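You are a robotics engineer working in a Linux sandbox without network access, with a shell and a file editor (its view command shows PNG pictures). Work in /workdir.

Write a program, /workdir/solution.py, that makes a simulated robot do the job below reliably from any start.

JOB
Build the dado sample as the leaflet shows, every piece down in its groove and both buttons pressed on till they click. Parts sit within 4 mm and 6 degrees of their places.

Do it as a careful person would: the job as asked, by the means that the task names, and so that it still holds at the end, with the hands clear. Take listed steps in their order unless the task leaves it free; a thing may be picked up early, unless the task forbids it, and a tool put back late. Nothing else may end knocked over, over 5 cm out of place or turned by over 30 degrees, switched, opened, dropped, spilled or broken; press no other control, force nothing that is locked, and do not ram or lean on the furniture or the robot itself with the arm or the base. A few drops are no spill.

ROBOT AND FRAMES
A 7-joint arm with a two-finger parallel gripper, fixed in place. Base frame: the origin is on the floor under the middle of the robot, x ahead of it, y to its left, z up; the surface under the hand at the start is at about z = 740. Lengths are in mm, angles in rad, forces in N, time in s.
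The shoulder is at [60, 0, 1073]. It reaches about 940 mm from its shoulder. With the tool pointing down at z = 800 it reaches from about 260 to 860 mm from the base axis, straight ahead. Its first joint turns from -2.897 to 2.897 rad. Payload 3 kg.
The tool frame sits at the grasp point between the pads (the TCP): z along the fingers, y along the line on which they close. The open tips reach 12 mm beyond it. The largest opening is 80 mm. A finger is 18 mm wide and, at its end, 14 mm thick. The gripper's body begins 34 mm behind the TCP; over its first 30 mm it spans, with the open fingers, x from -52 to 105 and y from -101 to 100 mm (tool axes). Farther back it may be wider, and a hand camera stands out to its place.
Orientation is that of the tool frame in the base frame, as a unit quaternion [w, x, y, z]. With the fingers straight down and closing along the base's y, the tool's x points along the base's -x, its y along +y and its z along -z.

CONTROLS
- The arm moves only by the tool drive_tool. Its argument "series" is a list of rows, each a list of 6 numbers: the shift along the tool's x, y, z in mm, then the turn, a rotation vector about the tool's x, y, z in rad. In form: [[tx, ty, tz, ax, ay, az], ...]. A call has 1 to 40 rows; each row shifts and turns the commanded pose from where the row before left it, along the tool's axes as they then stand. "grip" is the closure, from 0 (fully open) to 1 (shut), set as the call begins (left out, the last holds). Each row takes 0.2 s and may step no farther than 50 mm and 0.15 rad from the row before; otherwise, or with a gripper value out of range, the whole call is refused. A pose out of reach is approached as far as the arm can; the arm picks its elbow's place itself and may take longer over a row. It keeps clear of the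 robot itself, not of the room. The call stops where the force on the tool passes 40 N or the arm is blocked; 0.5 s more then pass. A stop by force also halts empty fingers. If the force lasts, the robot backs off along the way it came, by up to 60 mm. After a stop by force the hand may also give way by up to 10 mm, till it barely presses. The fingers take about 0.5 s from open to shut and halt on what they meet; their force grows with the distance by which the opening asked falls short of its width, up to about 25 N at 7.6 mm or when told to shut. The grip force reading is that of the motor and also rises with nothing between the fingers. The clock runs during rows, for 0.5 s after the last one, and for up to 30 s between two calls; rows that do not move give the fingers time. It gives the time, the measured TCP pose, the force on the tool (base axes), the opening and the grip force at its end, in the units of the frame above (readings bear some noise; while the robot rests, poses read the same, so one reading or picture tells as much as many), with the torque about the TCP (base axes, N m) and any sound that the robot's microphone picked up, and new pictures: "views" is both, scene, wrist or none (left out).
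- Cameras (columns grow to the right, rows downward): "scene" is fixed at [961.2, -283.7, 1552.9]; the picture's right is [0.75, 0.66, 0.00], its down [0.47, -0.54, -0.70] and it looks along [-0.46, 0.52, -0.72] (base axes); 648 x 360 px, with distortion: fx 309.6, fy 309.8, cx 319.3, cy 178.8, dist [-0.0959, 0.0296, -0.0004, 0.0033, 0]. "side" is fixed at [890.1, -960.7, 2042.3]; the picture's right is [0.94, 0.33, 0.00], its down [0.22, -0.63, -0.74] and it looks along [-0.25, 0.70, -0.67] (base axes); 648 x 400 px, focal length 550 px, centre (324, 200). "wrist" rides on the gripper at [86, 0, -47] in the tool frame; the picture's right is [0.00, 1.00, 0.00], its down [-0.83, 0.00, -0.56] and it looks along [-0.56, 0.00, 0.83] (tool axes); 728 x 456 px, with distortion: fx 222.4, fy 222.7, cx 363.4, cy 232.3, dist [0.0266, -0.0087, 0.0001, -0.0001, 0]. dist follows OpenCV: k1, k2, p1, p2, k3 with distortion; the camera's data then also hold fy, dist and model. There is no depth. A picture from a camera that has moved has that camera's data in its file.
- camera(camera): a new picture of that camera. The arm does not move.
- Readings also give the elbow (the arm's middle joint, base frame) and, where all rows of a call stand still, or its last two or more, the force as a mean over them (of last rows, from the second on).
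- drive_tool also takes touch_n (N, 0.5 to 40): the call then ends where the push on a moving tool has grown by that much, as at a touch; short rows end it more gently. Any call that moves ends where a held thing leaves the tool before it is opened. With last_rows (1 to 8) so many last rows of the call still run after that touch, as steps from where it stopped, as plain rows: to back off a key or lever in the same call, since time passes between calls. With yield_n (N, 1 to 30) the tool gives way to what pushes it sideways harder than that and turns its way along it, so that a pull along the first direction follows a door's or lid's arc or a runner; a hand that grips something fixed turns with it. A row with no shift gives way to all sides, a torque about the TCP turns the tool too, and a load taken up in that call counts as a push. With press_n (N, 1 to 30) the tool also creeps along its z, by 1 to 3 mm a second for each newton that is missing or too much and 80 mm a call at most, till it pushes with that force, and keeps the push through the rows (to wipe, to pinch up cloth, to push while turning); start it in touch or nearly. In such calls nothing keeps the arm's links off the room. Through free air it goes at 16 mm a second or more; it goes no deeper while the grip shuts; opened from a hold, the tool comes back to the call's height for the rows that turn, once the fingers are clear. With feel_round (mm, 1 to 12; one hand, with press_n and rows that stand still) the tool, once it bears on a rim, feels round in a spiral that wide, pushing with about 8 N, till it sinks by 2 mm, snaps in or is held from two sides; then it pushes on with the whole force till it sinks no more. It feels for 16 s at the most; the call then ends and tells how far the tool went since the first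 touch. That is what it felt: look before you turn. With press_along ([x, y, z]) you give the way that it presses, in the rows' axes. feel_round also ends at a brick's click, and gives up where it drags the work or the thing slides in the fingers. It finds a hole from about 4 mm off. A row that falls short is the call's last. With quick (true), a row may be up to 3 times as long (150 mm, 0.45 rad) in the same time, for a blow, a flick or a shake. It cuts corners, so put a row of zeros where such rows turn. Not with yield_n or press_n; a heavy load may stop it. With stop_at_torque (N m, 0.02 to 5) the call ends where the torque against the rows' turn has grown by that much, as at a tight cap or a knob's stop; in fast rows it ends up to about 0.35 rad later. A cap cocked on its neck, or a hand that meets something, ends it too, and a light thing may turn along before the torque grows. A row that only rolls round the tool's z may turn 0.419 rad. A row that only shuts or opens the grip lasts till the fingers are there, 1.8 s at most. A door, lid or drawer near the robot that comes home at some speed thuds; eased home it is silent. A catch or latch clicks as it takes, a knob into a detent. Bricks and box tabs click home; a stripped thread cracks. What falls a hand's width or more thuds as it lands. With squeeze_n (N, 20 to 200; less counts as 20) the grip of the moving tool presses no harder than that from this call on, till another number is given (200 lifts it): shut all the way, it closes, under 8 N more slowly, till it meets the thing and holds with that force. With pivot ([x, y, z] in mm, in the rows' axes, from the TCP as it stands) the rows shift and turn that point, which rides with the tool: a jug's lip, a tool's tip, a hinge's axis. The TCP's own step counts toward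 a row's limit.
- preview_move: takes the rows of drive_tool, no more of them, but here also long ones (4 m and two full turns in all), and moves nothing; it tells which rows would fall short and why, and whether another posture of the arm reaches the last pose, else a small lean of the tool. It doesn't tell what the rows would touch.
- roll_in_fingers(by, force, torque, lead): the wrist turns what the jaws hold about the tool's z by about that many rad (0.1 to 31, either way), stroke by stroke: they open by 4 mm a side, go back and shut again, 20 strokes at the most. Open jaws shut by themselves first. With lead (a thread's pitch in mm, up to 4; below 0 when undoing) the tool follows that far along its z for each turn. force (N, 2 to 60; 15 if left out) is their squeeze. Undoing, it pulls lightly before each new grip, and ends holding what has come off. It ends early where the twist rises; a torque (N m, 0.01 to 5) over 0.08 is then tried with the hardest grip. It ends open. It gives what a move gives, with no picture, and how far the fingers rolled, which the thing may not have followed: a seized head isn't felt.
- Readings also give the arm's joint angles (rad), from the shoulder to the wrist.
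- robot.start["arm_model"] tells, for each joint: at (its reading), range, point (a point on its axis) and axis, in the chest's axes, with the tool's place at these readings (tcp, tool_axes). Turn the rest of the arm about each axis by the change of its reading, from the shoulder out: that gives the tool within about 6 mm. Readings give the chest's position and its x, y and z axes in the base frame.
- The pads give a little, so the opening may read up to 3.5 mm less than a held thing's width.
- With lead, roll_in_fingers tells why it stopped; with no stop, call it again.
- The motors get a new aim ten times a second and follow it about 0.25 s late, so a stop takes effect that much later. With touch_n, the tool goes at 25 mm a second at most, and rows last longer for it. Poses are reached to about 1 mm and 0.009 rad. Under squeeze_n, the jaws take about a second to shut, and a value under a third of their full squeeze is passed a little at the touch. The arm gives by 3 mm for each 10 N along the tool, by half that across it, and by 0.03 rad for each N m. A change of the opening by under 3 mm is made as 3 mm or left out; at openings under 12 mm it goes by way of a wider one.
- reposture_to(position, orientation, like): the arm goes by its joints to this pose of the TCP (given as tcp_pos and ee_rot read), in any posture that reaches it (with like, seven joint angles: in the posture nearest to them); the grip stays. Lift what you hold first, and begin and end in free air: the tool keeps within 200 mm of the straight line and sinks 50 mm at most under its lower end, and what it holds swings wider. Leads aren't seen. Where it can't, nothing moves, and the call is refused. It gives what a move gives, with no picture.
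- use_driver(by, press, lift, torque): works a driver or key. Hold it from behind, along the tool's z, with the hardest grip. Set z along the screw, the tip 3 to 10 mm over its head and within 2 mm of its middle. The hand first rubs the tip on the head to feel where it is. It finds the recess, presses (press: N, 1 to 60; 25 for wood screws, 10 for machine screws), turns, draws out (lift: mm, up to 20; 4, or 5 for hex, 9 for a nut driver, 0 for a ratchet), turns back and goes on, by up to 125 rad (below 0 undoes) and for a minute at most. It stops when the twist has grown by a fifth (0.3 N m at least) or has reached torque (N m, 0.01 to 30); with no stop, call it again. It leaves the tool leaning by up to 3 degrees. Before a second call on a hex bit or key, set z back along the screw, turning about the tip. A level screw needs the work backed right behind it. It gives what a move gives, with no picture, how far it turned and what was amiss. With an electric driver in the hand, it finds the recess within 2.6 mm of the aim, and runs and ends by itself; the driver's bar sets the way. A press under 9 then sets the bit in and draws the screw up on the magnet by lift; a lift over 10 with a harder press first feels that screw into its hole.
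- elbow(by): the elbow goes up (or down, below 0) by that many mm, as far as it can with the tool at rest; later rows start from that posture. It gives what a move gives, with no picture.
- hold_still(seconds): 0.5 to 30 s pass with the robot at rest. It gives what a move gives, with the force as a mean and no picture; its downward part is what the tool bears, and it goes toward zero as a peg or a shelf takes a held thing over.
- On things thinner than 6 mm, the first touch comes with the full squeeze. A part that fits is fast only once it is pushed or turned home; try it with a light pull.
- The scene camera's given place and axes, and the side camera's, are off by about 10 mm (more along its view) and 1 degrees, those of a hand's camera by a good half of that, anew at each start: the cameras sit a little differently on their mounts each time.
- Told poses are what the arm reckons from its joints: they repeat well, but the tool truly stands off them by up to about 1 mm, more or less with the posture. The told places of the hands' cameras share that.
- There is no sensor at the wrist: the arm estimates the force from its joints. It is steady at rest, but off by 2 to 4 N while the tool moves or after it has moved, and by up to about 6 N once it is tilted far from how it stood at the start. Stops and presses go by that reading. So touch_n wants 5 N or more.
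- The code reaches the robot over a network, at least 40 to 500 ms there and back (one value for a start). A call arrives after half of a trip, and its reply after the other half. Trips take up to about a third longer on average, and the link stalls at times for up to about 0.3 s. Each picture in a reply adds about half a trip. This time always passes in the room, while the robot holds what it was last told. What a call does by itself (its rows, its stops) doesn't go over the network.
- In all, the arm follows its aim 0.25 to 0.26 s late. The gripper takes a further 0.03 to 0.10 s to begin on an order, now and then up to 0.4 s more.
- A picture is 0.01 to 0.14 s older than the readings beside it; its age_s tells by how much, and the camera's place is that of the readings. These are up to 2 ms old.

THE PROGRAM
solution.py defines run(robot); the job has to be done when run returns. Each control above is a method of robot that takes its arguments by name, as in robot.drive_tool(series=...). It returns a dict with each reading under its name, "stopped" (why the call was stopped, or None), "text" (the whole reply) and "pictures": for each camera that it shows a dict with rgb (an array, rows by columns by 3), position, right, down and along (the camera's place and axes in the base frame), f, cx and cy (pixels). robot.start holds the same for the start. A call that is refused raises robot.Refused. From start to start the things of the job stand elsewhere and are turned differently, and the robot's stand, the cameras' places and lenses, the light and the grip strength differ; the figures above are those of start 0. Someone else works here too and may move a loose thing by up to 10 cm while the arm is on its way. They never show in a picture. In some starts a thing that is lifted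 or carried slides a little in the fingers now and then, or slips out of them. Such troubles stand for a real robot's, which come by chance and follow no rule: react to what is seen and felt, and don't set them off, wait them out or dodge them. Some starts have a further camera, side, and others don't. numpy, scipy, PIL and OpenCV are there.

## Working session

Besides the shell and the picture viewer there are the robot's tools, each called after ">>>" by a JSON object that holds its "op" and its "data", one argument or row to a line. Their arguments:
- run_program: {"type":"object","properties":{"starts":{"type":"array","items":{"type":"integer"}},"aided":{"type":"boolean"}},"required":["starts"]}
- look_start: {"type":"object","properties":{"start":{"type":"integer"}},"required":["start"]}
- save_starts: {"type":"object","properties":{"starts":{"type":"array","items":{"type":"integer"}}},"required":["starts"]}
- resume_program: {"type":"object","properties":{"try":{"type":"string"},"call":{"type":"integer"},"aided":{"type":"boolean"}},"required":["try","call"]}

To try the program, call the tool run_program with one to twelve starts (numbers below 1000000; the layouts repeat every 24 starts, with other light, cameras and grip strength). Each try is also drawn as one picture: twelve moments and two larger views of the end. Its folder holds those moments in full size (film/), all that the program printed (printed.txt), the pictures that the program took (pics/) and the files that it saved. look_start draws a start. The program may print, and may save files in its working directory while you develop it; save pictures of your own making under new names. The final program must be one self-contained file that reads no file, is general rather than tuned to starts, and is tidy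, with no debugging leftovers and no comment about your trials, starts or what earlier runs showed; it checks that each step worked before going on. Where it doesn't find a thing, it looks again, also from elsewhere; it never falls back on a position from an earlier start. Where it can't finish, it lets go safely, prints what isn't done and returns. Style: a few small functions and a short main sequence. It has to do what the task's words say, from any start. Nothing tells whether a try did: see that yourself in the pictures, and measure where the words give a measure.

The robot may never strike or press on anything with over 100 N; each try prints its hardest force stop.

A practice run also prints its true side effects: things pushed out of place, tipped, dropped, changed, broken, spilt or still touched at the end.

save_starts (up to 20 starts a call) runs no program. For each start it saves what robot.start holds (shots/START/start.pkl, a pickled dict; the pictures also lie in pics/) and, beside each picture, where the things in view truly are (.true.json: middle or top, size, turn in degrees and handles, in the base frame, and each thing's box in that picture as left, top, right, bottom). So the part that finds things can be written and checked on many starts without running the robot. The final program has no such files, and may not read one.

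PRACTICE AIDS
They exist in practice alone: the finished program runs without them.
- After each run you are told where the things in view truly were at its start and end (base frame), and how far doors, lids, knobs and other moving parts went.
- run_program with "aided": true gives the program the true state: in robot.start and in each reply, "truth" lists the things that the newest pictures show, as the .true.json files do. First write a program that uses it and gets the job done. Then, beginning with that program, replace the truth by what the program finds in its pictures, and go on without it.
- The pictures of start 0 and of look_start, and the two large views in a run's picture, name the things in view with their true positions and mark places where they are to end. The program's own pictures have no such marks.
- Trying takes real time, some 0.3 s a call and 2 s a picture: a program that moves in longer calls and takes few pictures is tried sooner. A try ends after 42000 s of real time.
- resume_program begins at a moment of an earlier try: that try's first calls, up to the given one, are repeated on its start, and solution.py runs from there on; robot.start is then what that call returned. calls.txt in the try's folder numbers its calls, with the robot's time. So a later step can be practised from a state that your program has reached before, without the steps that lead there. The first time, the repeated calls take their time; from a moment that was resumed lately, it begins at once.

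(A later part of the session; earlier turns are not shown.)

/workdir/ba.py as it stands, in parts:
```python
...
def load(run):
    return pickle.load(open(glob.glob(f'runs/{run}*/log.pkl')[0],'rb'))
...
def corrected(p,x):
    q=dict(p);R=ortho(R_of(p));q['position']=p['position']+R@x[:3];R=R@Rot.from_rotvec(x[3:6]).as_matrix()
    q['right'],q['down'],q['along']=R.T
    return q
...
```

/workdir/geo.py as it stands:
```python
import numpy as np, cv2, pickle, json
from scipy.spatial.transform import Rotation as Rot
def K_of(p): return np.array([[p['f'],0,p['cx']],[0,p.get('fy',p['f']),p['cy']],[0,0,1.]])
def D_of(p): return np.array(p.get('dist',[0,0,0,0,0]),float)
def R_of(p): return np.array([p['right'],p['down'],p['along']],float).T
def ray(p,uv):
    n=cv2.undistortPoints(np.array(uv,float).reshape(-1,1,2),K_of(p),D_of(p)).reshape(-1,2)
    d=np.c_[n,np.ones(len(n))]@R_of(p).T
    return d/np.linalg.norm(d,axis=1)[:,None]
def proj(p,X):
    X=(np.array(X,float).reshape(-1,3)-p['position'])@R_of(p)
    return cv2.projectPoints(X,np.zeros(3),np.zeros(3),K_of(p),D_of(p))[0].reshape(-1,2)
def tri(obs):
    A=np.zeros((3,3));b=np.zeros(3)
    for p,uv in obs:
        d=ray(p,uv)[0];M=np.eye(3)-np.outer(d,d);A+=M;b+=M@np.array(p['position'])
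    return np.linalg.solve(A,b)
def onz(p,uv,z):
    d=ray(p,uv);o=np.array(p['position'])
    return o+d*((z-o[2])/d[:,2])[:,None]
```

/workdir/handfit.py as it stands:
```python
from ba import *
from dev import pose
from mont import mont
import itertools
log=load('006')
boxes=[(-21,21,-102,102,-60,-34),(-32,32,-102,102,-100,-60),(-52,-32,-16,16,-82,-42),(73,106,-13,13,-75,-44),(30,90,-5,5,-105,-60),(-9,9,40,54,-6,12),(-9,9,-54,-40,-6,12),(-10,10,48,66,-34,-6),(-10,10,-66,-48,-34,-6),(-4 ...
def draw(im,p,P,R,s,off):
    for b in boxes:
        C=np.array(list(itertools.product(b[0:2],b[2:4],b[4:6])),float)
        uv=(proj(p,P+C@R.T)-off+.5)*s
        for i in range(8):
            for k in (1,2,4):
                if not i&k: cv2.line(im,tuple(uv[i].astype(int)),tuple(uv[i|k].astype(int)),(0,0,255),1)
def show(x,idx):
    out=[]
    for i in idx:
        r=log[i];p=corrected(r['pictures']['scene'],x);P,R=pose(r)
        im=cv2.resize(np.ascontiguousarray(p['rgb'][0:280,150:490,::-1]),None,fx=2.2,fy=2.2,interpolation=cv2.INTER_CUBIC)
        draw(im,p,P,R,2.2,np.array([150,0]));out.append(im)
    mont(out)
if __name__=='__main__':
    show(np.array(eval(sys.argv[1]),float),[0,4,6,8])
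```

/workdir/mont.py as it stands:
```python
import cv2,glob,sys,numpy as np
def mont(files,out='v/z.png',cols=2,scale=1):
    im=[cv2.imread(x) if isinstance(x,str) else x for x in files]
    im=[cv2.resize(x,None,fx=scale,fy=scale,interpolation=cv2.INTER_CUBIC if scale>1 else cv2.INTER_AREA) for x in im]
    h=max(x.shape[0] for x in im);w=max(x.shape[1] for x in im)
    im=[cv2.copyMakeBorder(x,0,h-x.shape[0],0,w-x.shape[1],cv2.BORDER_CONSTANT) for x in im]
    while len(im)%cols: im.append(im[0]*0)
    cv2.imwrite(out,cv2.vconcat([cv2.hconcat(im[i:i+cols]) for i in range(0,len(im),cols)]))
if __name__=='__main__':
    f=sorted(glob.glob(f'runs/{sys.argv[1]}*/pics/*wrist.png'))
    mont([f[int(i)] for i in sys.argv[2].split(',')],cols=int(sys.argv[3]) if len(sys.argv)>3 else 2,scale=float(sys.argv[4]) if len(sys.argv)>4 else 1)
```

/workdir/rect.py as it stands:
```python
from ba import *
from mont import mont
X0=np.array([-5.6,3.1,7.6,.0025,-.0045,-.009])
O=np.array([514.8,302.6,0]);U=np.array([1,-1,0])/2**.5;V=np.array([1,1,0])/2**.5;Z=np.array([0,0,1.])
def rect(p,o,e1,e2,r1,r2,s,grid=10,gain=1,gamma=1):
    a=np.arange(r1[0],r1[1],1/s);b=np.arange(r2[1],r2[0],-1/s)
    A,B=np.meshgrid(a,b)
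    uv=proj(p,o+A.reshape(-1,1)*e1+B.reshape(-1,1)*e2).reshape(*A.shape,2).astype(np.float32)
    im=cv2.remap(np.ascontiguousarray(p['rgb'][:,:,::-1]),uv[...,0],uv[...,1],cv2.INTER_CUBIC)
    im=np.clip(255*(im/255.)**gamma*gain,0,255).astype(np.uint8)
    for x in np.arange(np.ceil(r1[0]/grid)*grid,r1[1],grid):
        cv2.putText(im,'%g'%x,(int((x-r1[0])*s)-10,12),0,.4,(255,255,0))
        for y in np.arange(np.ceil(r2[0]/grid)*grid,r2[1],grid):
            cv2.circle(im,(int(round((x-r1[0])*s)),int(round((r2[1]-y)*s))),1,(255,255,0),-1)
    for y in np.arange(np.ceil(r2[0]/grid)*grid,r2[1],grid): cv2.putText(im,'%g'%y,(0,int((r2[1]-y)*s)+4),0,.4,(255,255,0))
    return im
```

View /workdir/v/z.png

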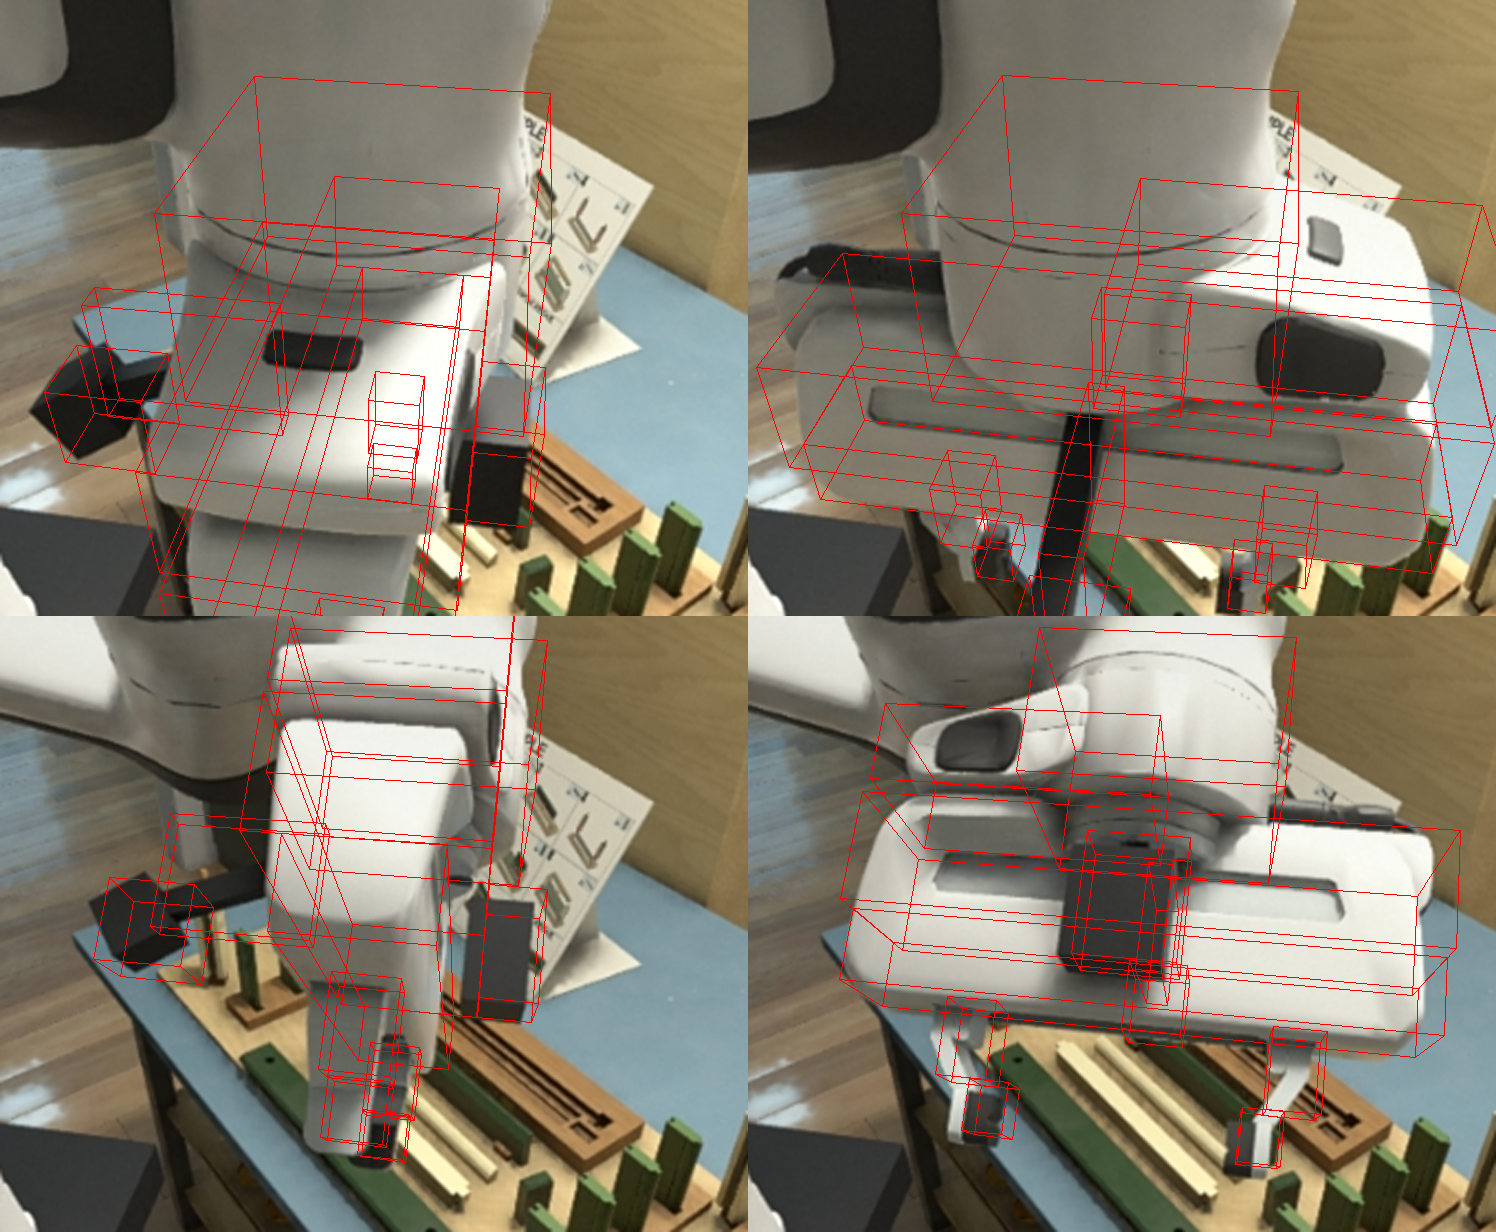

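```bash
cd /workdir
mkdir -p src; cat > src/a_geom.py <<'E'
import itertools

import cv2
import numpy as np
from scipy import ndimage
from scipy.spatial.transform import Rotation

X, Y, Z = np.eye(3)


# ---------------------------------------------------------------- geometry

def unit(v):
    return v / np.linalg.norm(v, axis=-1, keepdims=True)


def frame(pos=(0, 0, 0), rot=None):
    """A 4x4 pose from a position and a rotation (matrix or rotation vector)."""
    T = np.eye(4)
    T[:3, 3] = pos
    if rot is not None:
        rot = np.asarray(rot, float)
        T[:3, :3] = rot if rot.ndim == 2 else cv2.Rodrigues(rot)[0]
    return T


def turned(axis, degrees):
    return frame(rot=np.radians(degrees) * np.asarray(axis, float))


def shifted(T, by):
    return frame(by) @ T


def inv(T):
    return frame(-T[:3, :3].T @ T[:3, 3], T[:3, :3].T)


def apply(T, points):
    return np.asarray(points, float) @ T[:3, :3].T + T[:3, 3]


def rotvec(R):
    return Rotation.from_matrix(R[:3, :3]).as_rotvec()


def apart(A, B):
    """Distance (mm) and angle (degrees) between two poses."""
    return np.linalg.norm(A[:3, 3] - B[:3, 3]), np.degrees(np.linalg.norm(rotvec(inv(A) @ B)))


def between(A, B, mm=8.0, degrees=4.0):
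    """Poses along the straight way from A (left out) to B."""
    dist, angle = apart(A, B)
    n = int(max(1, np.ceil(dist / mm), np.ceil(angle / degrees)))
    turn = rotvec(inv(A) @ B)
    return [frame(A[:3, 3] + (B[:3, 3] - A[:3, 3]) * k, (A @ frame(rot=turn * k))[:3, :3])
            for k in np.arange(1, n + 1) / n]


class Boxes:
    """A set of oriented boxes: middles c, axes R and half sizes h."""

    def __init__(self, c, R, h):
        self.c, self.R, self.h = c, R, h

    @staticmethod
    def of(spans):
        """From rows of (x0, x1, y0, y1, z0, z1)."""
        s = np.array(spans, float).reshape(-1, 3, 2)
        return Boxes(s.mean(2), np.tile(np.eye(3), (len(s), 1, 1)), np.ptp(s, axis=2) / 2)

    @staticmethod
    def join(sets):
        sets = [Boxes.of([])] + list(sets)
        return Boxes(*(np.concatenate([getattr(s, k) for s in sets]) for k in "cRh"))

    def at(self, T):
        return Boxes(apply(T, self.c), T[:3, :3] @ self.R, self.h)

    def take(self, which):
        return Boxes(self.c[which], self.R[which], self.h[which])

    def corners(self):
        signs = np.array(list(itertools.product((-1, 1), repeat=3)))
        return (self.c[:, None] + np.einsum("bij,bkj->bki", self.R, signs * self.h[:, None])).reshape(-1, 3)

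    def local(self, points):
        return np.einsum("bji,nbj->nbi", self.R, points[:, None] - self.c)

    def depth(self, points):
        """How far each point lies outside the boxes (below 0: inside)."""
        return (np.abs(self.local(points)) - self.h).max(2).min(1, initial=1e3)

    def hides(self, eye, points, slack=1.0):
        """Which points have a box between them and the eye."""
        start = self.local(eye[None])[0]
        way = self.local(points) - start
        way[np.abs(way) < 1e-9] = 1e-9
        a, b = (-self.h - start) / way, (self.h - start) / way
        enter, leave = np.minimum(a, b).max(2), np.maximum(a, b).min(2)
        reach = np.linalg.norm(points - eye, axis=1)[:, None]
        return ((np.minimum(leave, 1) - np.maximum(enter, 0)) * reach > slack).any(1)

    def gap(self, other, far=30.0):
        """The least distance to other boxes by separating axes (below 0: overlap), far at most."""
        spread = [np.einsum("bij,bj->bi", np.abs(s.R), s.h) for s in (self, other)]
        i, j = np.nonzero((np.abs(self.c[:, None] - other.c) - spread[0][:, None] - spread[1] < far).all(2))
        if not len(i):
            return far
        A, B = self.R[i].transpose(0, 2, 1), other.R[j].transpose(0, 2, 1)
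        axes = np.concatenate([A, B, np.cross(A[:, :, None], B[:, None]).reshape(-1, 9, 3)], 1)
        size = np.linalg.norm(axes, axis=2)
        span = np.abs(axes @ (self.c[i] - other.c[j])[:, :, None])
        span -= np.abs(axes @ self.R[i]) @ self.h[i][:, :, None] + np.abs(axes @ other.R[j]) @ other.h[j][:, :, None]
        return min(far, np.where(size > 1e-3, span[:, :, 0] / np.maximum(size, 1e-3), -1e9).max(1).min())
E
cat > src/c_arm.py <<'E'


# ---------------------------------------------------------------- the arm

PALM = Boxes.of([(-21, 21, -102, 102, -46, -34), (-26, 26, -104, 104, -62, -46), (-32, 32, -104, 104, -105, -62),
                 (-52, -30, -18, 18, -84, -41), (70, 108, -18, 18, -80, -38), (20, 90, -8, 8, -108, -58),
                 (-45, 45, -45, 45, -165, -100), (-33, 33, -100, 0, -145, -100)])


def finger_boxes(opening):
    rows = []
    for side in (-1, 1):
        for half, inner, outer, z0, z1 in ((9, 0, 14.5, -6, 12), (10, 1, 21, -16, -6), (10.5, 3, 27, -36, -16)):
            rows.append((-half, half, side * (opening / 2 + inner), side * (opening / 2 + outer), z0, z1))
    return Boxes.of(rows)


def hand_boxes(opening):
    return Boxes.join([PALM, finger_boxes(opening)])


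class Kinematics:
    """The arm's joints, from the model that the robot tells."""

    def __init__(self, start):
        model = start["arm_model"]
        chest = frame(start["chest position"], np.array(start["chest axes"]).T)
        self.at = np.array(model["at"])
        self.low, self.high = np.array(model["range"]).T
        self.points = apply(chest, model["point"])
        self.axes = unit(np.array(model["axis"]) @ chest[:3, :3].T)
        self.tool = chest @ frame(model["tcp"], Rotation.from_matrix(np.array(model["tool_axes"]).T).as_matrix())

    def chain(self, q):
        """The tool's pose and each joint's point and axis."""
        T, points, axes = np.eye(4), [], []
        for p, a, angle in zip(self.points, self.axes, q - self.at):
            points.append(T[:3, :3] @ p + T[:3, 3])
            axes.append(T[:3, :3] @ a)
            step = frame(rot=a * angle)
            step[:3, 3] = p - step[:3, :3] @ p
            T = T @ step
        return T @ self.tool, np.array(points), np.array(axes)

    def margin(self, q):
        return min((q - self.low).min(), (self.high - q).min())

    def solve(self, goal, q, rounds=40):
        """Joint angles near q that reach the goal, drawn off their limits; None if there are none."""
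        q = np.array(q, float)
        for k in range(rounds):
            T, points, axes = self.chain(q)
            miss = np.r_[(goal[:3, 3] - T[:3, 3]) / 300, cv2.Rodrigues(goal[:3, :3] @ T[:3, :3].T)[0][:, 0]]
            if np.abs(miss).max() < 2e-3 and k >= rounds // 4:
                return q
            J = np.r_[np.cross(axes, T[:3, 3] - points).T / 300, axes.T]
            back = J.T @ np.linalg.inv(J @ J.T + 1e-3 * np.eye(6))
            ease = np.maximum(self.low + 0.4 - q, 0) - np.maximum(q - self.high + 0.4, 0)
            ease[2] -= 0.2 * q[2]
            step = back @ miss + (ease - back @ J @ ease) * (k < rounds // 2)
            q = np.clip(q + step / max(1, np.abs(step).max() / 0.5), self.low, self.high)
        return None

    def posture(self, goal):
        """The elbow-up joint angles for a tool pose, or None."""
        wrist = apply(goal, (0, 0, -200))
        q = np.array([np.arctan2(wrist[1], wrist[0] - self.points[0, 0]), 0.3, 0, 1.9, 0, 0.95, 0])
        twist = (inv(self.chain(q)[0]) @ goal)[:3, :3]
        roll = np.arctan2(twist[1, 0] - twist[0, 1], twist[0, 0] + twist[1, 1])
        middle = (self.low[6] + self.high[6]) / 2
        q[6] = np.clip((roll - middle + np.pi) % (2 * np.pi) - np.pi + middle, self.low[6], self.high[6])
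        return self.solve(goal, q)

    def links(self, q):
        """Boxes round the wrist and the forearm."""
        T, points, axes = self.chain(q)
        head, forearm = apply(T, (0, 0, -207)), unit(np.cross(axes[5], axes[4]))
        wrist_axes = np.c_[np.cross(axes[5], axes[6]), axes[5], axes[6]]
        return Boxes(np.array([head, points[5], points[5] - 130 * axes[4]]),
                     np.array([wrist_axes, wrist_axes, np.c_[forearm, axes[4], axes[5]]]),
                     np.array([(48, 65, 58), (52, 95, 55), (58, 170, 105)], float))
E
cat > src/d_tmp.py <<'E'
import pickle
class Arm:
    def __init__(s,robot):
        s.robot=robot; s.r=robot.start; s.log=[]; s.kin=Kinematics(robot.start)
        s.aim=s.pose(); w=s.r['pictures']['wrist']
        s.cam=inv(s.aim)@frame(w['position'],Rotation.from_matrix(np.array([w['right'],w['down'],w['along']]).T).as_matrix())
    def pose(s):
        q=s.r['ee_rot']; return frame(s.r['tcp_pos'],Rotation.from_quat([*q[1:],q[0]]).as_matrix())
    def follow(s,path,**kw):
        way=[];T=s.aim
        for P in path: way+=between(T,P,45,8); T=P
        way+=[T]*2
        while way:
            rows=[]
            for P in way[:40]:
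                D=inv(s.aim)@P; rows.append([float(x) for x in (*D[:3,3],*rotvec(D))]); s.aim=P
            way=way[40:]
            s.r=s.robot.drive_tool(series=rows,**({} if way else kw))
            d,a=apart(s.pose(),s.aim)
            if d>2 or a>1 or s.r['stopped']:
                print('miss',round(d,1),round(a,1),s.r['stopped'],[l for l in s.r['text'].split('\n') if 'reach' in l or 'joint an' in l]); s.aim=s.pose(); break
        if s.r.get('pictures'): s.log.append(dict(s.r))
    def go(s,T,z=1060,**kw):
        up=lambda P: shifted(P,[0,0,max(0,z-P[2,3])])
        q1=s.kin.posture(T)
        if q1 is None or s.kin.margin(q1)<.03: print('no ik',T[:3,3].round()); return
        q0=s.kin.solve(up(s.aim),s.r['joint angles']); q1=s.kin.solve(up(T),q1)
        if q0 is None or q1 is None: print('no ik up',T[:3,3].round()); return
        n=int(np.abs(q1-q0).max()/.1)+1
        s.follow([up(s.aim)]+[up(s.kin.chain(q0+(q1-q0)*k/n)[0]) for k in range(1,n)]+[up(T),T],**kw)
    def cam_pose(s,target,along,down,dist):
        a=unit(np.array(along,float));d=np.array(down,float);d=unit(d-a*(a@d))
        return frame(np.array(target)-a*dist,np.array([np.cross(d,a),d,a]).T)@inv(s.cam)
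    def save(s,name='log.pkl'): pickle.dump(s.log,open(name,'wb'))
E
cat > tmain.py <<'E'
def run(robot):
    A=Arm(robot)
    O=np.array([550.1,267.3,0]);U=np.array([1,-1,0])/2**.5;V=np.array([1,1,0])/2**.5
    def shot(t,a,d,dist,z=1020): A.go(A.cam_pose(t,a,d,dist),z=z,views='wrist')
    for u,v in [(0,0),(-330,-30),(330,-30),(-150,-80),(150,50)]:
        shot(O+u*U+v*V+760*Z,-Z,V,380)
    c=np.array([103,581,758.])
    for u in (-70,0,70):
        shot(c+u*U+18*Z,-Z,V,135)
    shot(c-70*U,U-.8*Z,U,150)
    shot(c+30*U,V-.5*Z,V,160)
    shot(c-50*U,V-.5*Z,V,160)
    shot(c+70*U,V-U-1.0*Z,V-U,150)
    p=np.array([963,51,918.])
    p=np.array([760,324,802.])
    shot(p,-Z,V,125)
    shot(p-20*Z,U-.7*Z,U,170)
    A.save()
E
cat src/a_geom.py src/c_arm.py src/d_tmp.py tmain.py > solution.py; python3 -c "
from solution import *
import time
d=pickle.load(open('shots/11/start.pkl','rb'))
k=Kinematics(d)
print(k.chain(np.array(d['joint angles']))[0].round(3),d['tcp_pos'])
for r in pickle.load(open('runs/005_start0/log.pkl','rb'))[:14]:
    k=Kinematics(pickle.load(open('shots/0/start.pkl','rb')))
    q=r['ee_rot'];T=frame(r['tcp_pos'],Rotation.from_quat([*q[1:],q[0]]).as_matrix())
    t=time.time();s=k.posture(T)
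    print(np.round(apart(T,k.chain(np.array(r['joint angles']))[0]),2),r['joint angles'],None if s is None else s.round(2),round(time.time()-t,4))
"
```

```text
[[-1.000000e+00  2.000000e-03 -1.000000e-03  1.803010e+02]
 [ 2.000000e-03  1.000000e+00  1.000000e-03  3.778220e+02]
 [ 1.000000e-03  1.000000e-03 -1.000000e+00  1.035809e+03]
 [ 0.000000e+00  0.000000e+00  0.000000e+00  1.000000e+00]] [179.8, 377.3, 1035.3]
[0.57 0.05] [0.777, 0.578, -0.201, 1.22, -0.01, 1.943, -0.213] [ 0.64  0.57 -0.01  1.22 -0.09  1.95 -0.16] 0.0027
[0.97 0.16] [0.759, 0.969, -0.197, 1.028, 0.058, 1.742, -0.195] [ 0.65  0.96 -0.01  1.03 -0.07  1.74 -0.13] 0.0023
[1.13 0.11] [0.874, 1.044, -0.14, 1.082, 0.11, 1.623, -0.049] [0.79 1.04 0.   1.08 0.   1.62 0.  ] 0.0023
[0.67 0.07] [0.747, 1.08, -0.175, 1.021, 0.059, 1.642, -0.183] [ 0.65  1.07 -0.01  1.03 -0.07  1.64 -0.12] 0.0023
[0.88 0.08] [0.593, 1.267, -0.215, 0.682, 0.026, 1.777, -0.323] [ 0.52  1.26 -0.02  0.68 -0.14  1.78 -0.27] 0.0023
[1.46 0.15] [0.653, 0.709, -0.237, 1.695, -0.049, 1.316, -0.337] [ 0.46  0.69 -0.02  1.69 -0.18  1.33 -0.25] 0.0023
[0.33 0.18] [0.899, 0.607, -0.117, 1.852, 0.066, 1.285, -0.044] [0.79 0.6  0.   1.85 0.   1.28 0.  ] 0.0022
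[0.82 0.11] [0.922, 0.243, -0.112, 2.508, 0.108, 0.204, -0.073] [ 0.79  0.24 -0.    2.51 -0.01  0.2   0.01] 0.0022
[0.43 0.09] [0.684, 0.347, -0.272, 2.327, 0.49, 0.337, -0.803] [ 0.33  0.33  0.05  2.35  0.2   0.3  -0.59] 0.0022
[0.69 0.13] [0.511, 1.005, -0.419, 0.97, 0.03, 1.719, -0.606] [ 0.3   0.97 -0.02  0.97 -0.26  1.74 -0.48] 0.0023
[0.82 0.06] [1.215, 0.571, -0.225, 1.662, 0.236, 1.522, 0.115] [1.02 0.56 0.01 1.67 0.13 1.51 0.19] 0.0023
[0.15 0.15] [1.234, -0.08, -0.127, 2.684, -0.398, 0.274, 0.686] [ 1.12 -0.08 -0.01  2.69 -0.37  0.27  0.67] 0.0022
[0.48 0.05] [1.381, 0.112, -0.604, 2.412, 0.007, 0.632, -1.583] [ 0.78  0.09 -0.01  2.41 -0.1   0.64 -1.51] 0.0022
[0.31 0.1 ] [1.077, 0.438, -0.717, 2.227, 0.41, 0.597, -2.292] [ 0.35  0.33 -0.02  2.24 -0.1   0.56 -1.94] 0.0022
```

>>> {"op": "run_program", "data": {
  "starts": [11]
}}

```text
start 11: the program ran to its end; ended at 68 s after 13 calls; force stops 0; side effects: none; picture: runs/007_start11/film.png
truly, at the start (base frame, mm): beadboard middle [286.0, 378.0, 813.0], turned -45.0 degrees; beadboard middle [329.0, 421.0, 813.0], turned -45.0 degrees; beadboard middle [371.0, 463.0, 813.0], turned -45.0 degrees; beadboard middle [414.0, 505.0, 813.0], turned -45.0 degrees; fluted post middle [103.0, 581.0, 758.0], turned -43.0 degrees; plinth block middle [163.0, 422.0, 783.0], turned -139.0 degrees; beadboard middle [661.0, 3.0, 813.0], turned -45.0 degrees; beadboard middle [704.0, 46.0, 813.0], turned -45.0 degrees; beadboard middle [746.0, 88.0, 813.0], turned -45.0 degrees; beadboard middle [788.0, 131.0, 813.0], turned -45.0 degrees; fluted post middle [963.0, 51.0, 829.0], turned 7.0 degrees; plinth block middle [760.0, 324.0, 771.0], turned 81.0 degrees; skirting board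 middle [550.0, 267.0, 776.0], turned -45.0 degrees; shoe moulding middle [519.0, 236.0, 761.0], turned -45.0 degrees; grooved top rail middle [485.0, 202.0, 766.0], turned -45.0 degrees; chair rail middle [391.0, 186.0, 761.0], turned 131.0 degrees
truly, at the end (base frame, mm): beadboard middle [286.0, 378.0, 813.0], turned -45.0 degrees; beadboard middle [329.0, 421.0, 813.0], turned -45.0 degrees; beadboard middle [371.0, 463.0, 813.0], turned -45.0 degrees; beadboard middle [414.0, 505.0, 813.0], turned -45.0 degrees; fluted post middle [103.0, 581.0, 758.0], turned -43.0 degrees; plinth block middle [163.0, 422.0, 783.0], turned -139.0 degrees; beadboard middle [661.0, 3.0, 813.0], turned -45.0 degrees; beadboard middle [704.0, 46.0, 813.0], turned -45.0 degrees; beadboard middle [746.0, 88.0, 813.0], turned -45.0 degrees; beadboard middle [788.0, 131.0, 813.0], turned -45.0 degrees; fluted post middle [963.0, 51.0, 829.0], turned 7.0 degrees; plinth block middle [760.0, 324.0, 771.0], turned 81.0 degrees; skirting board middle [550.0, 267.0, 776.0], turned -45.0 degrees; shoe moulding middle [519.0, 236.0, 761.0], turned -45.0 degrees; grooved top rail middle [485.0, 202.0, 766.0], turned -45.0 degrees; chair rail middle [391.0, 186.0, 761.0], turned 131.0 degrees
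no ik [ 793.   45. 1052.]
no ik [ 723.  228. 1052.]
no ik [791. 356. 839.]
```

```bash
cd /workdir; python3 mont.py 007 2,4,6,7,8,9,10,11,12,13
```

```text
Traceback (most recent call last):
  File "/workdir/mont.py", line 11, in <module>
    mont([f[int(i)] for i in sys.argv[2].split(',')],cols=int(sys.argv[3]) if len(sys.argv)>3 else 2,scale=float(sys.argv[4]) if len(sys.argv)>4 else 1)
          ~^^^^^^^^
IndexError: list index out of range
```

View /workdir/v/z.png

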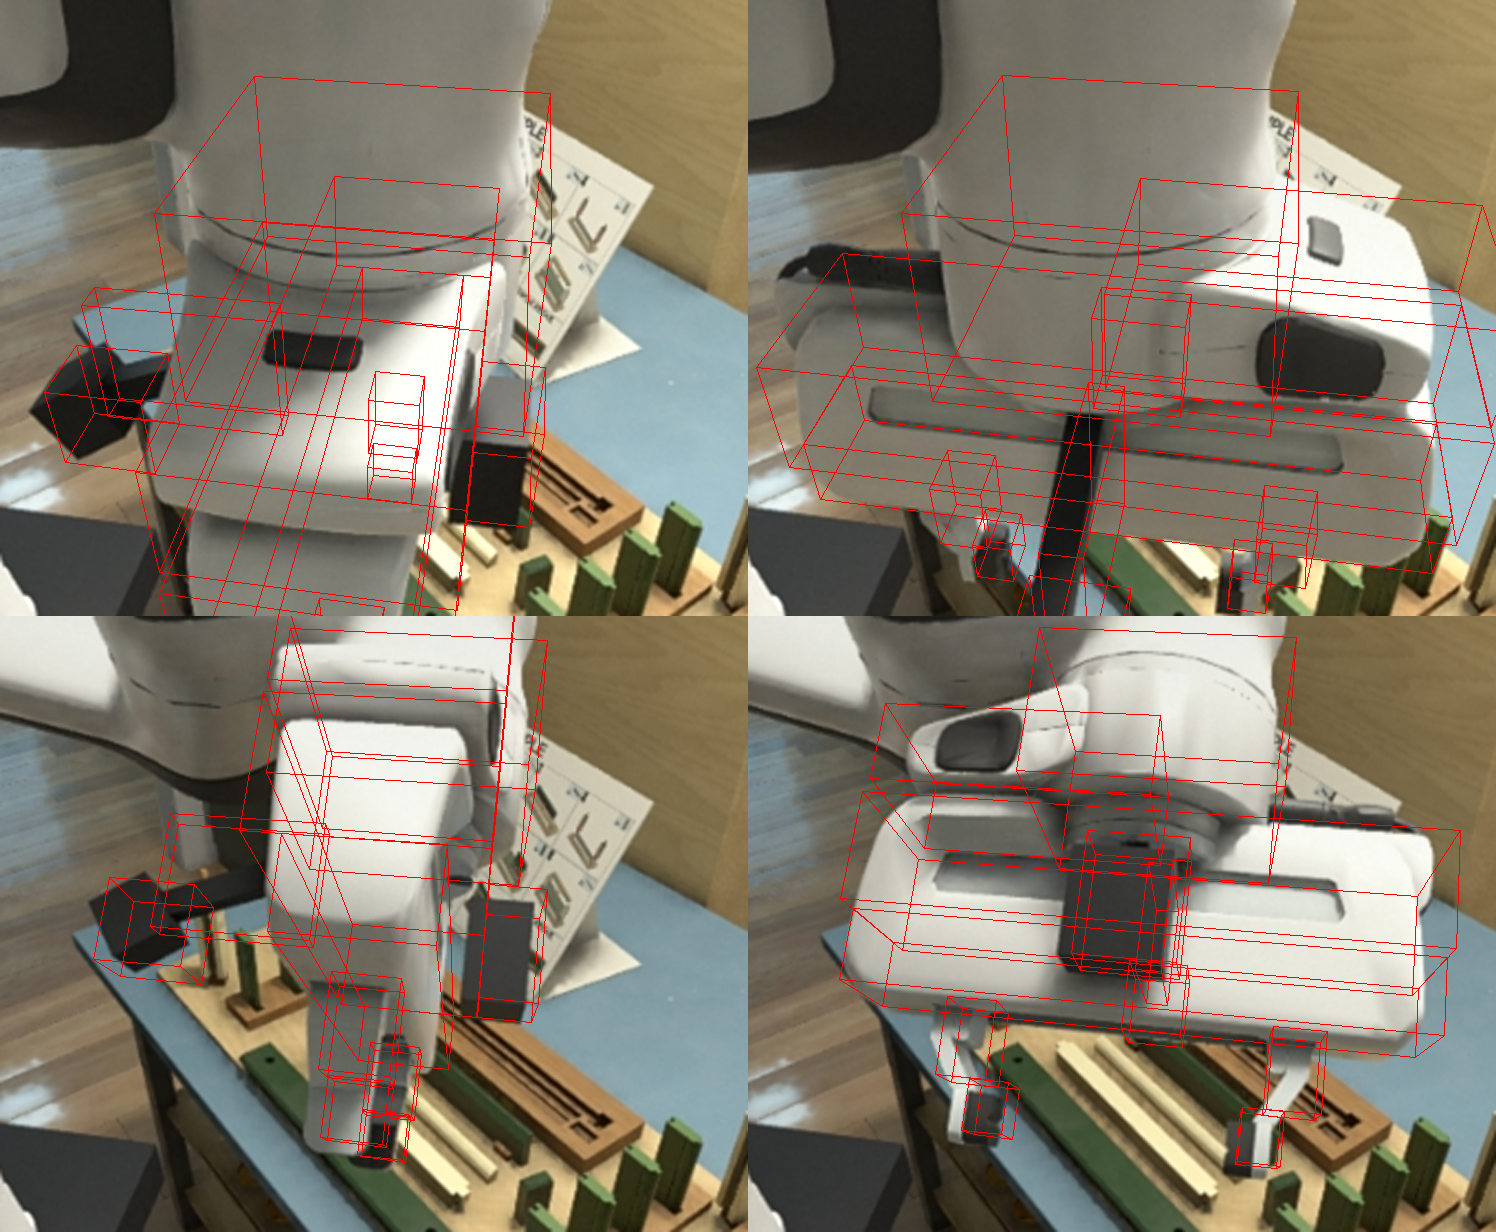

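```bash
cd /workdir
python3 mont.py 007 2,4,5,6,7,8,9,10
```

```text
(no output)
```

View /workdir/v/z.png

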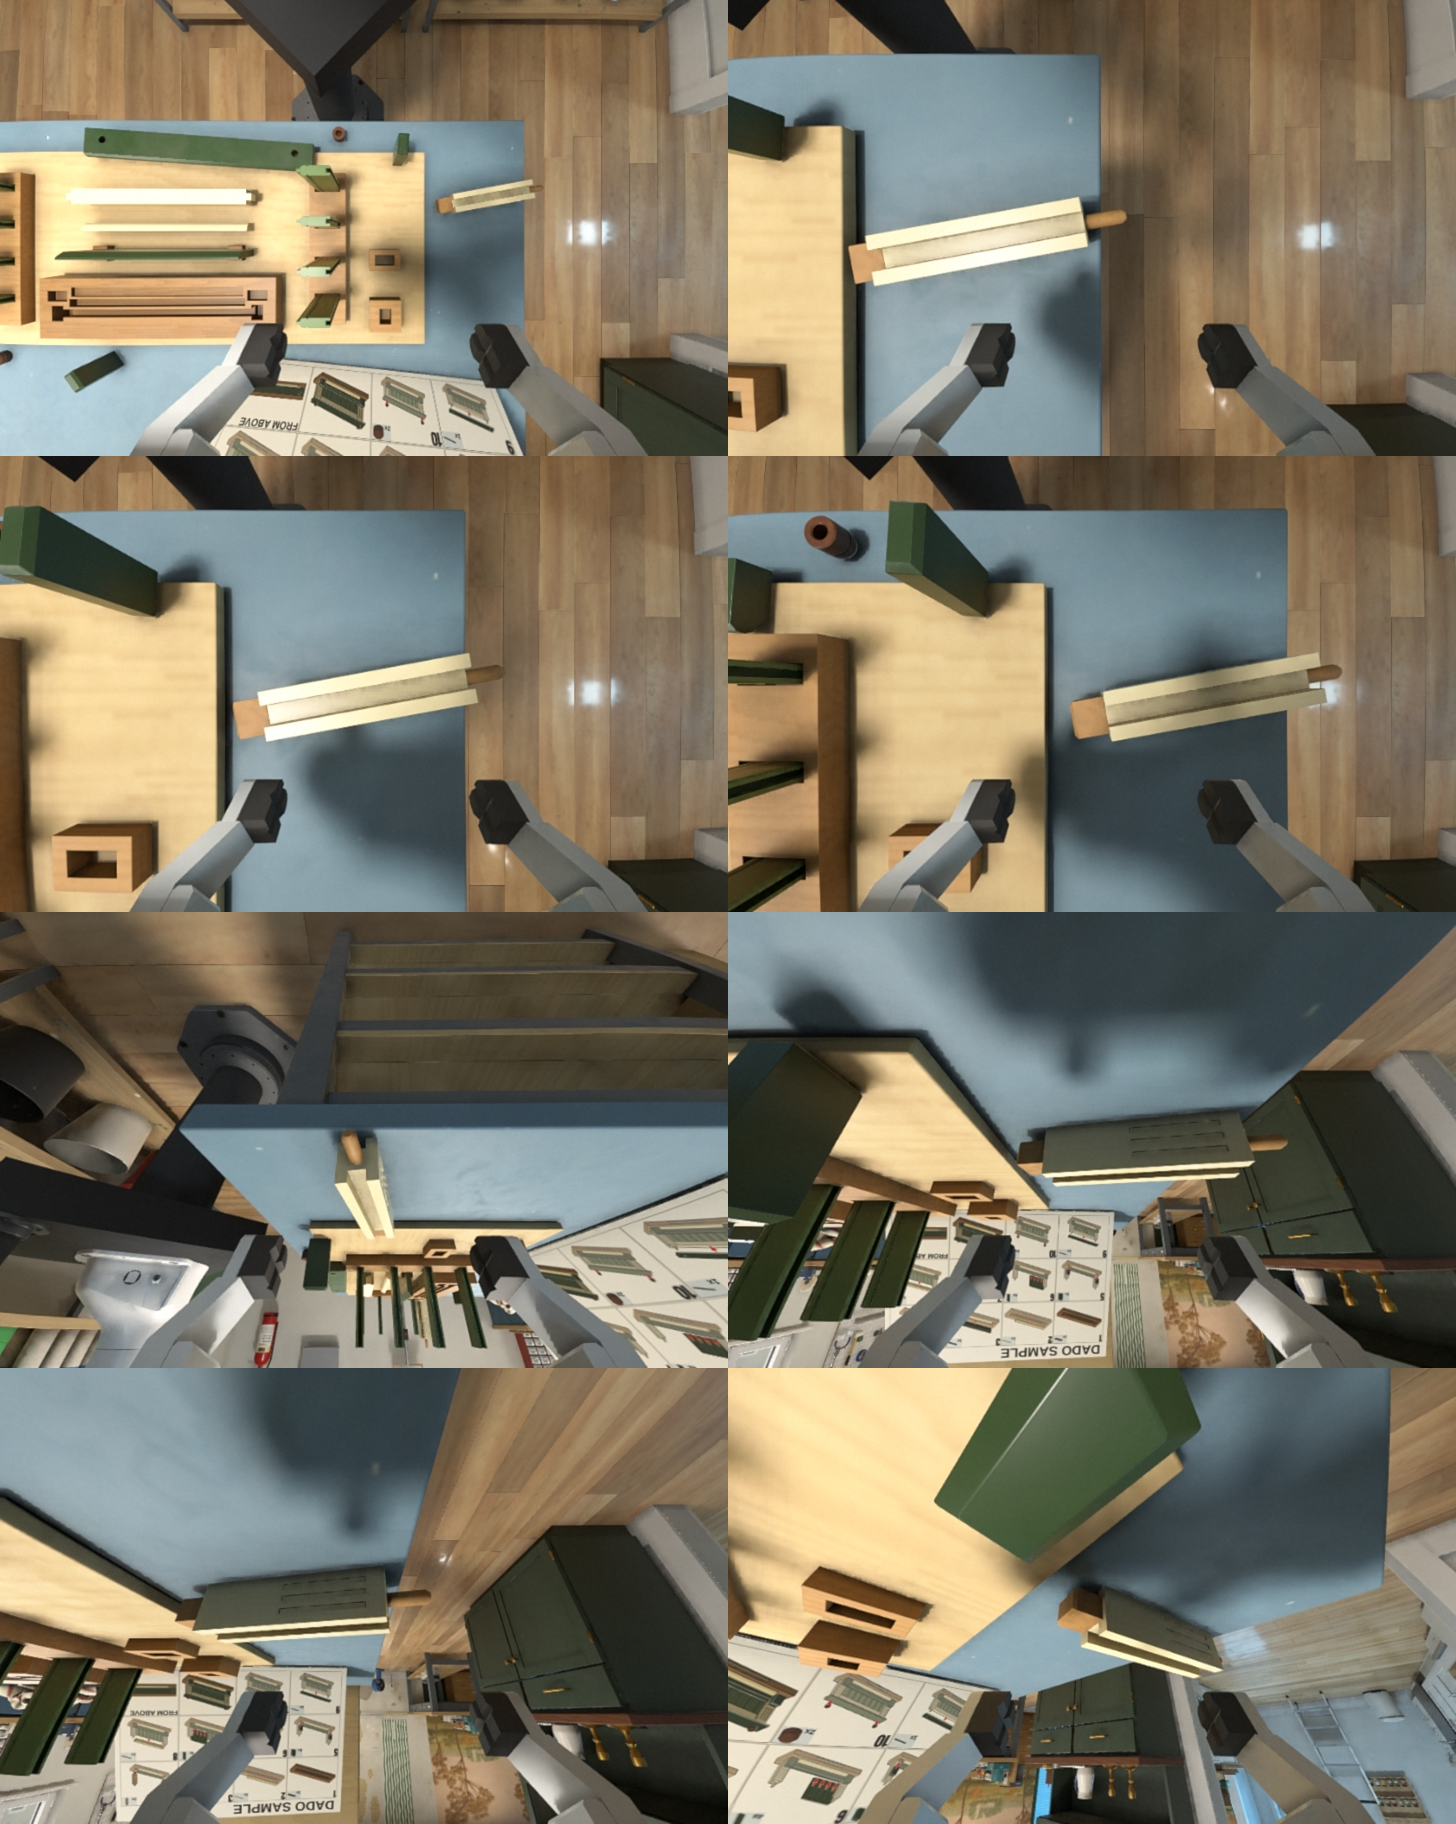

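```bash
cd /workdir; python3 ba.py 007; python3 -c "
from rect import *
P=[corrected(r['pictures']['wrist'],X0) for r in load('005')]
mont([rect(P[9],O+874*Z,U,V,(238,292),(-62,-34),13,grid=5),rect(P[10],O+874*Z,U,V,(-292,-238),(-62,-34),13,grid=5),
rect(P[5],O+780*Z,U,V,(95,195),(-180,-30),7,grid=10)[:,:702],rect(P[6],O+770*Z,U,V,(-195,-95),(-180,-30),7,grid=10)[:,:702]],cols=2)
im=cv2.imread('v/z.png');cv2.imwrite('v/z.png',np.vstack([im[:370],im[1050:]]))
"
```

```text
2334 957 0.21267210682350207 [ 0.4022 -0.2896 -2.0826 -0.0047 -0.0032 -0.0019]
526 145 0.1984669825593629 [ 4.651   5.865  -4.7973 -0.005  -0.0034 -0.002 ]
376 157 0.2713063834002425 [-13.5234  -1.9077   0.1385  -0.004   -0.0032   0.0005]
```

View /workdir/v/z.png

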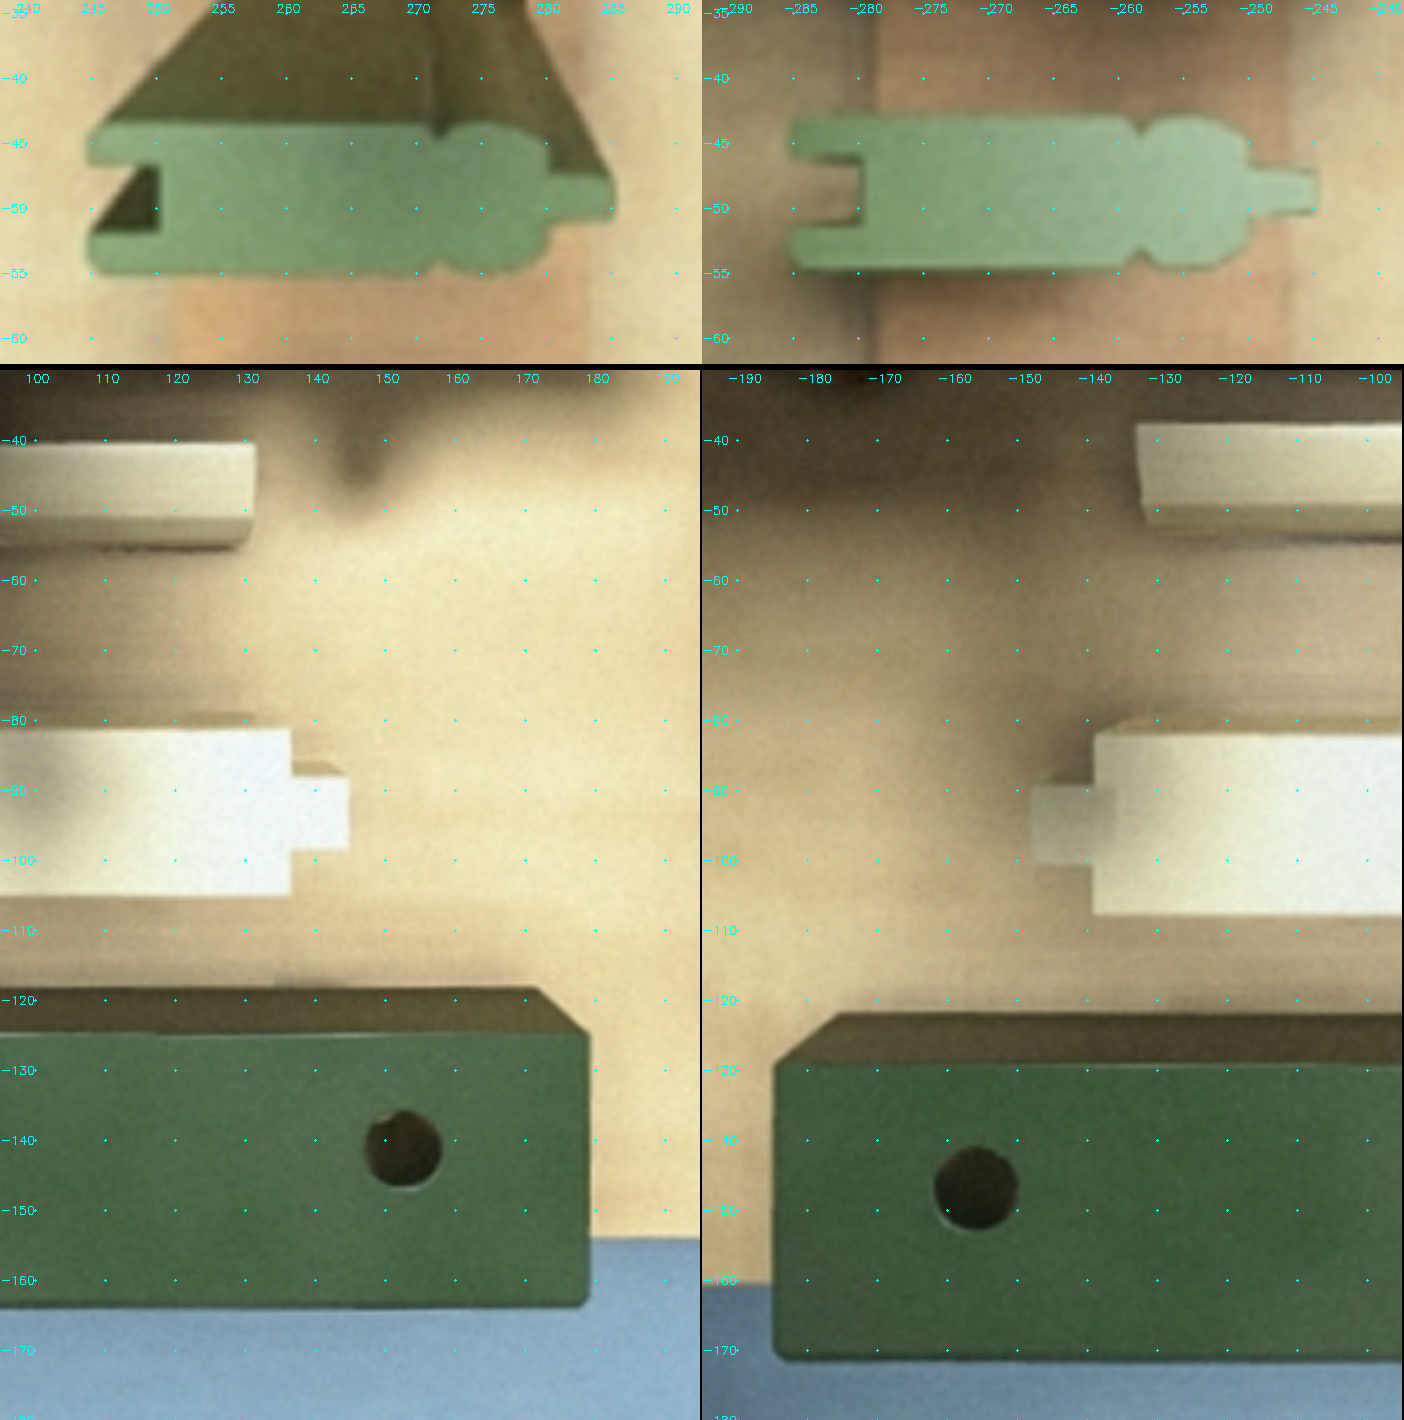

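```bash
cd /workdir
python3 -c "
from rect import *
P=[corrected(r['pictures']['wrist'],X0) for r in load('005')]
a=rect(P[9],O+770*Z,U,V,(215,415),(-175,135),3.4,grid=20)
b=rect(P[10],O+770*Z,U,V,(-415,-215),(-175,135),3.4,grid=20)
mont([b,a])
"
```

```text
(no output)
```

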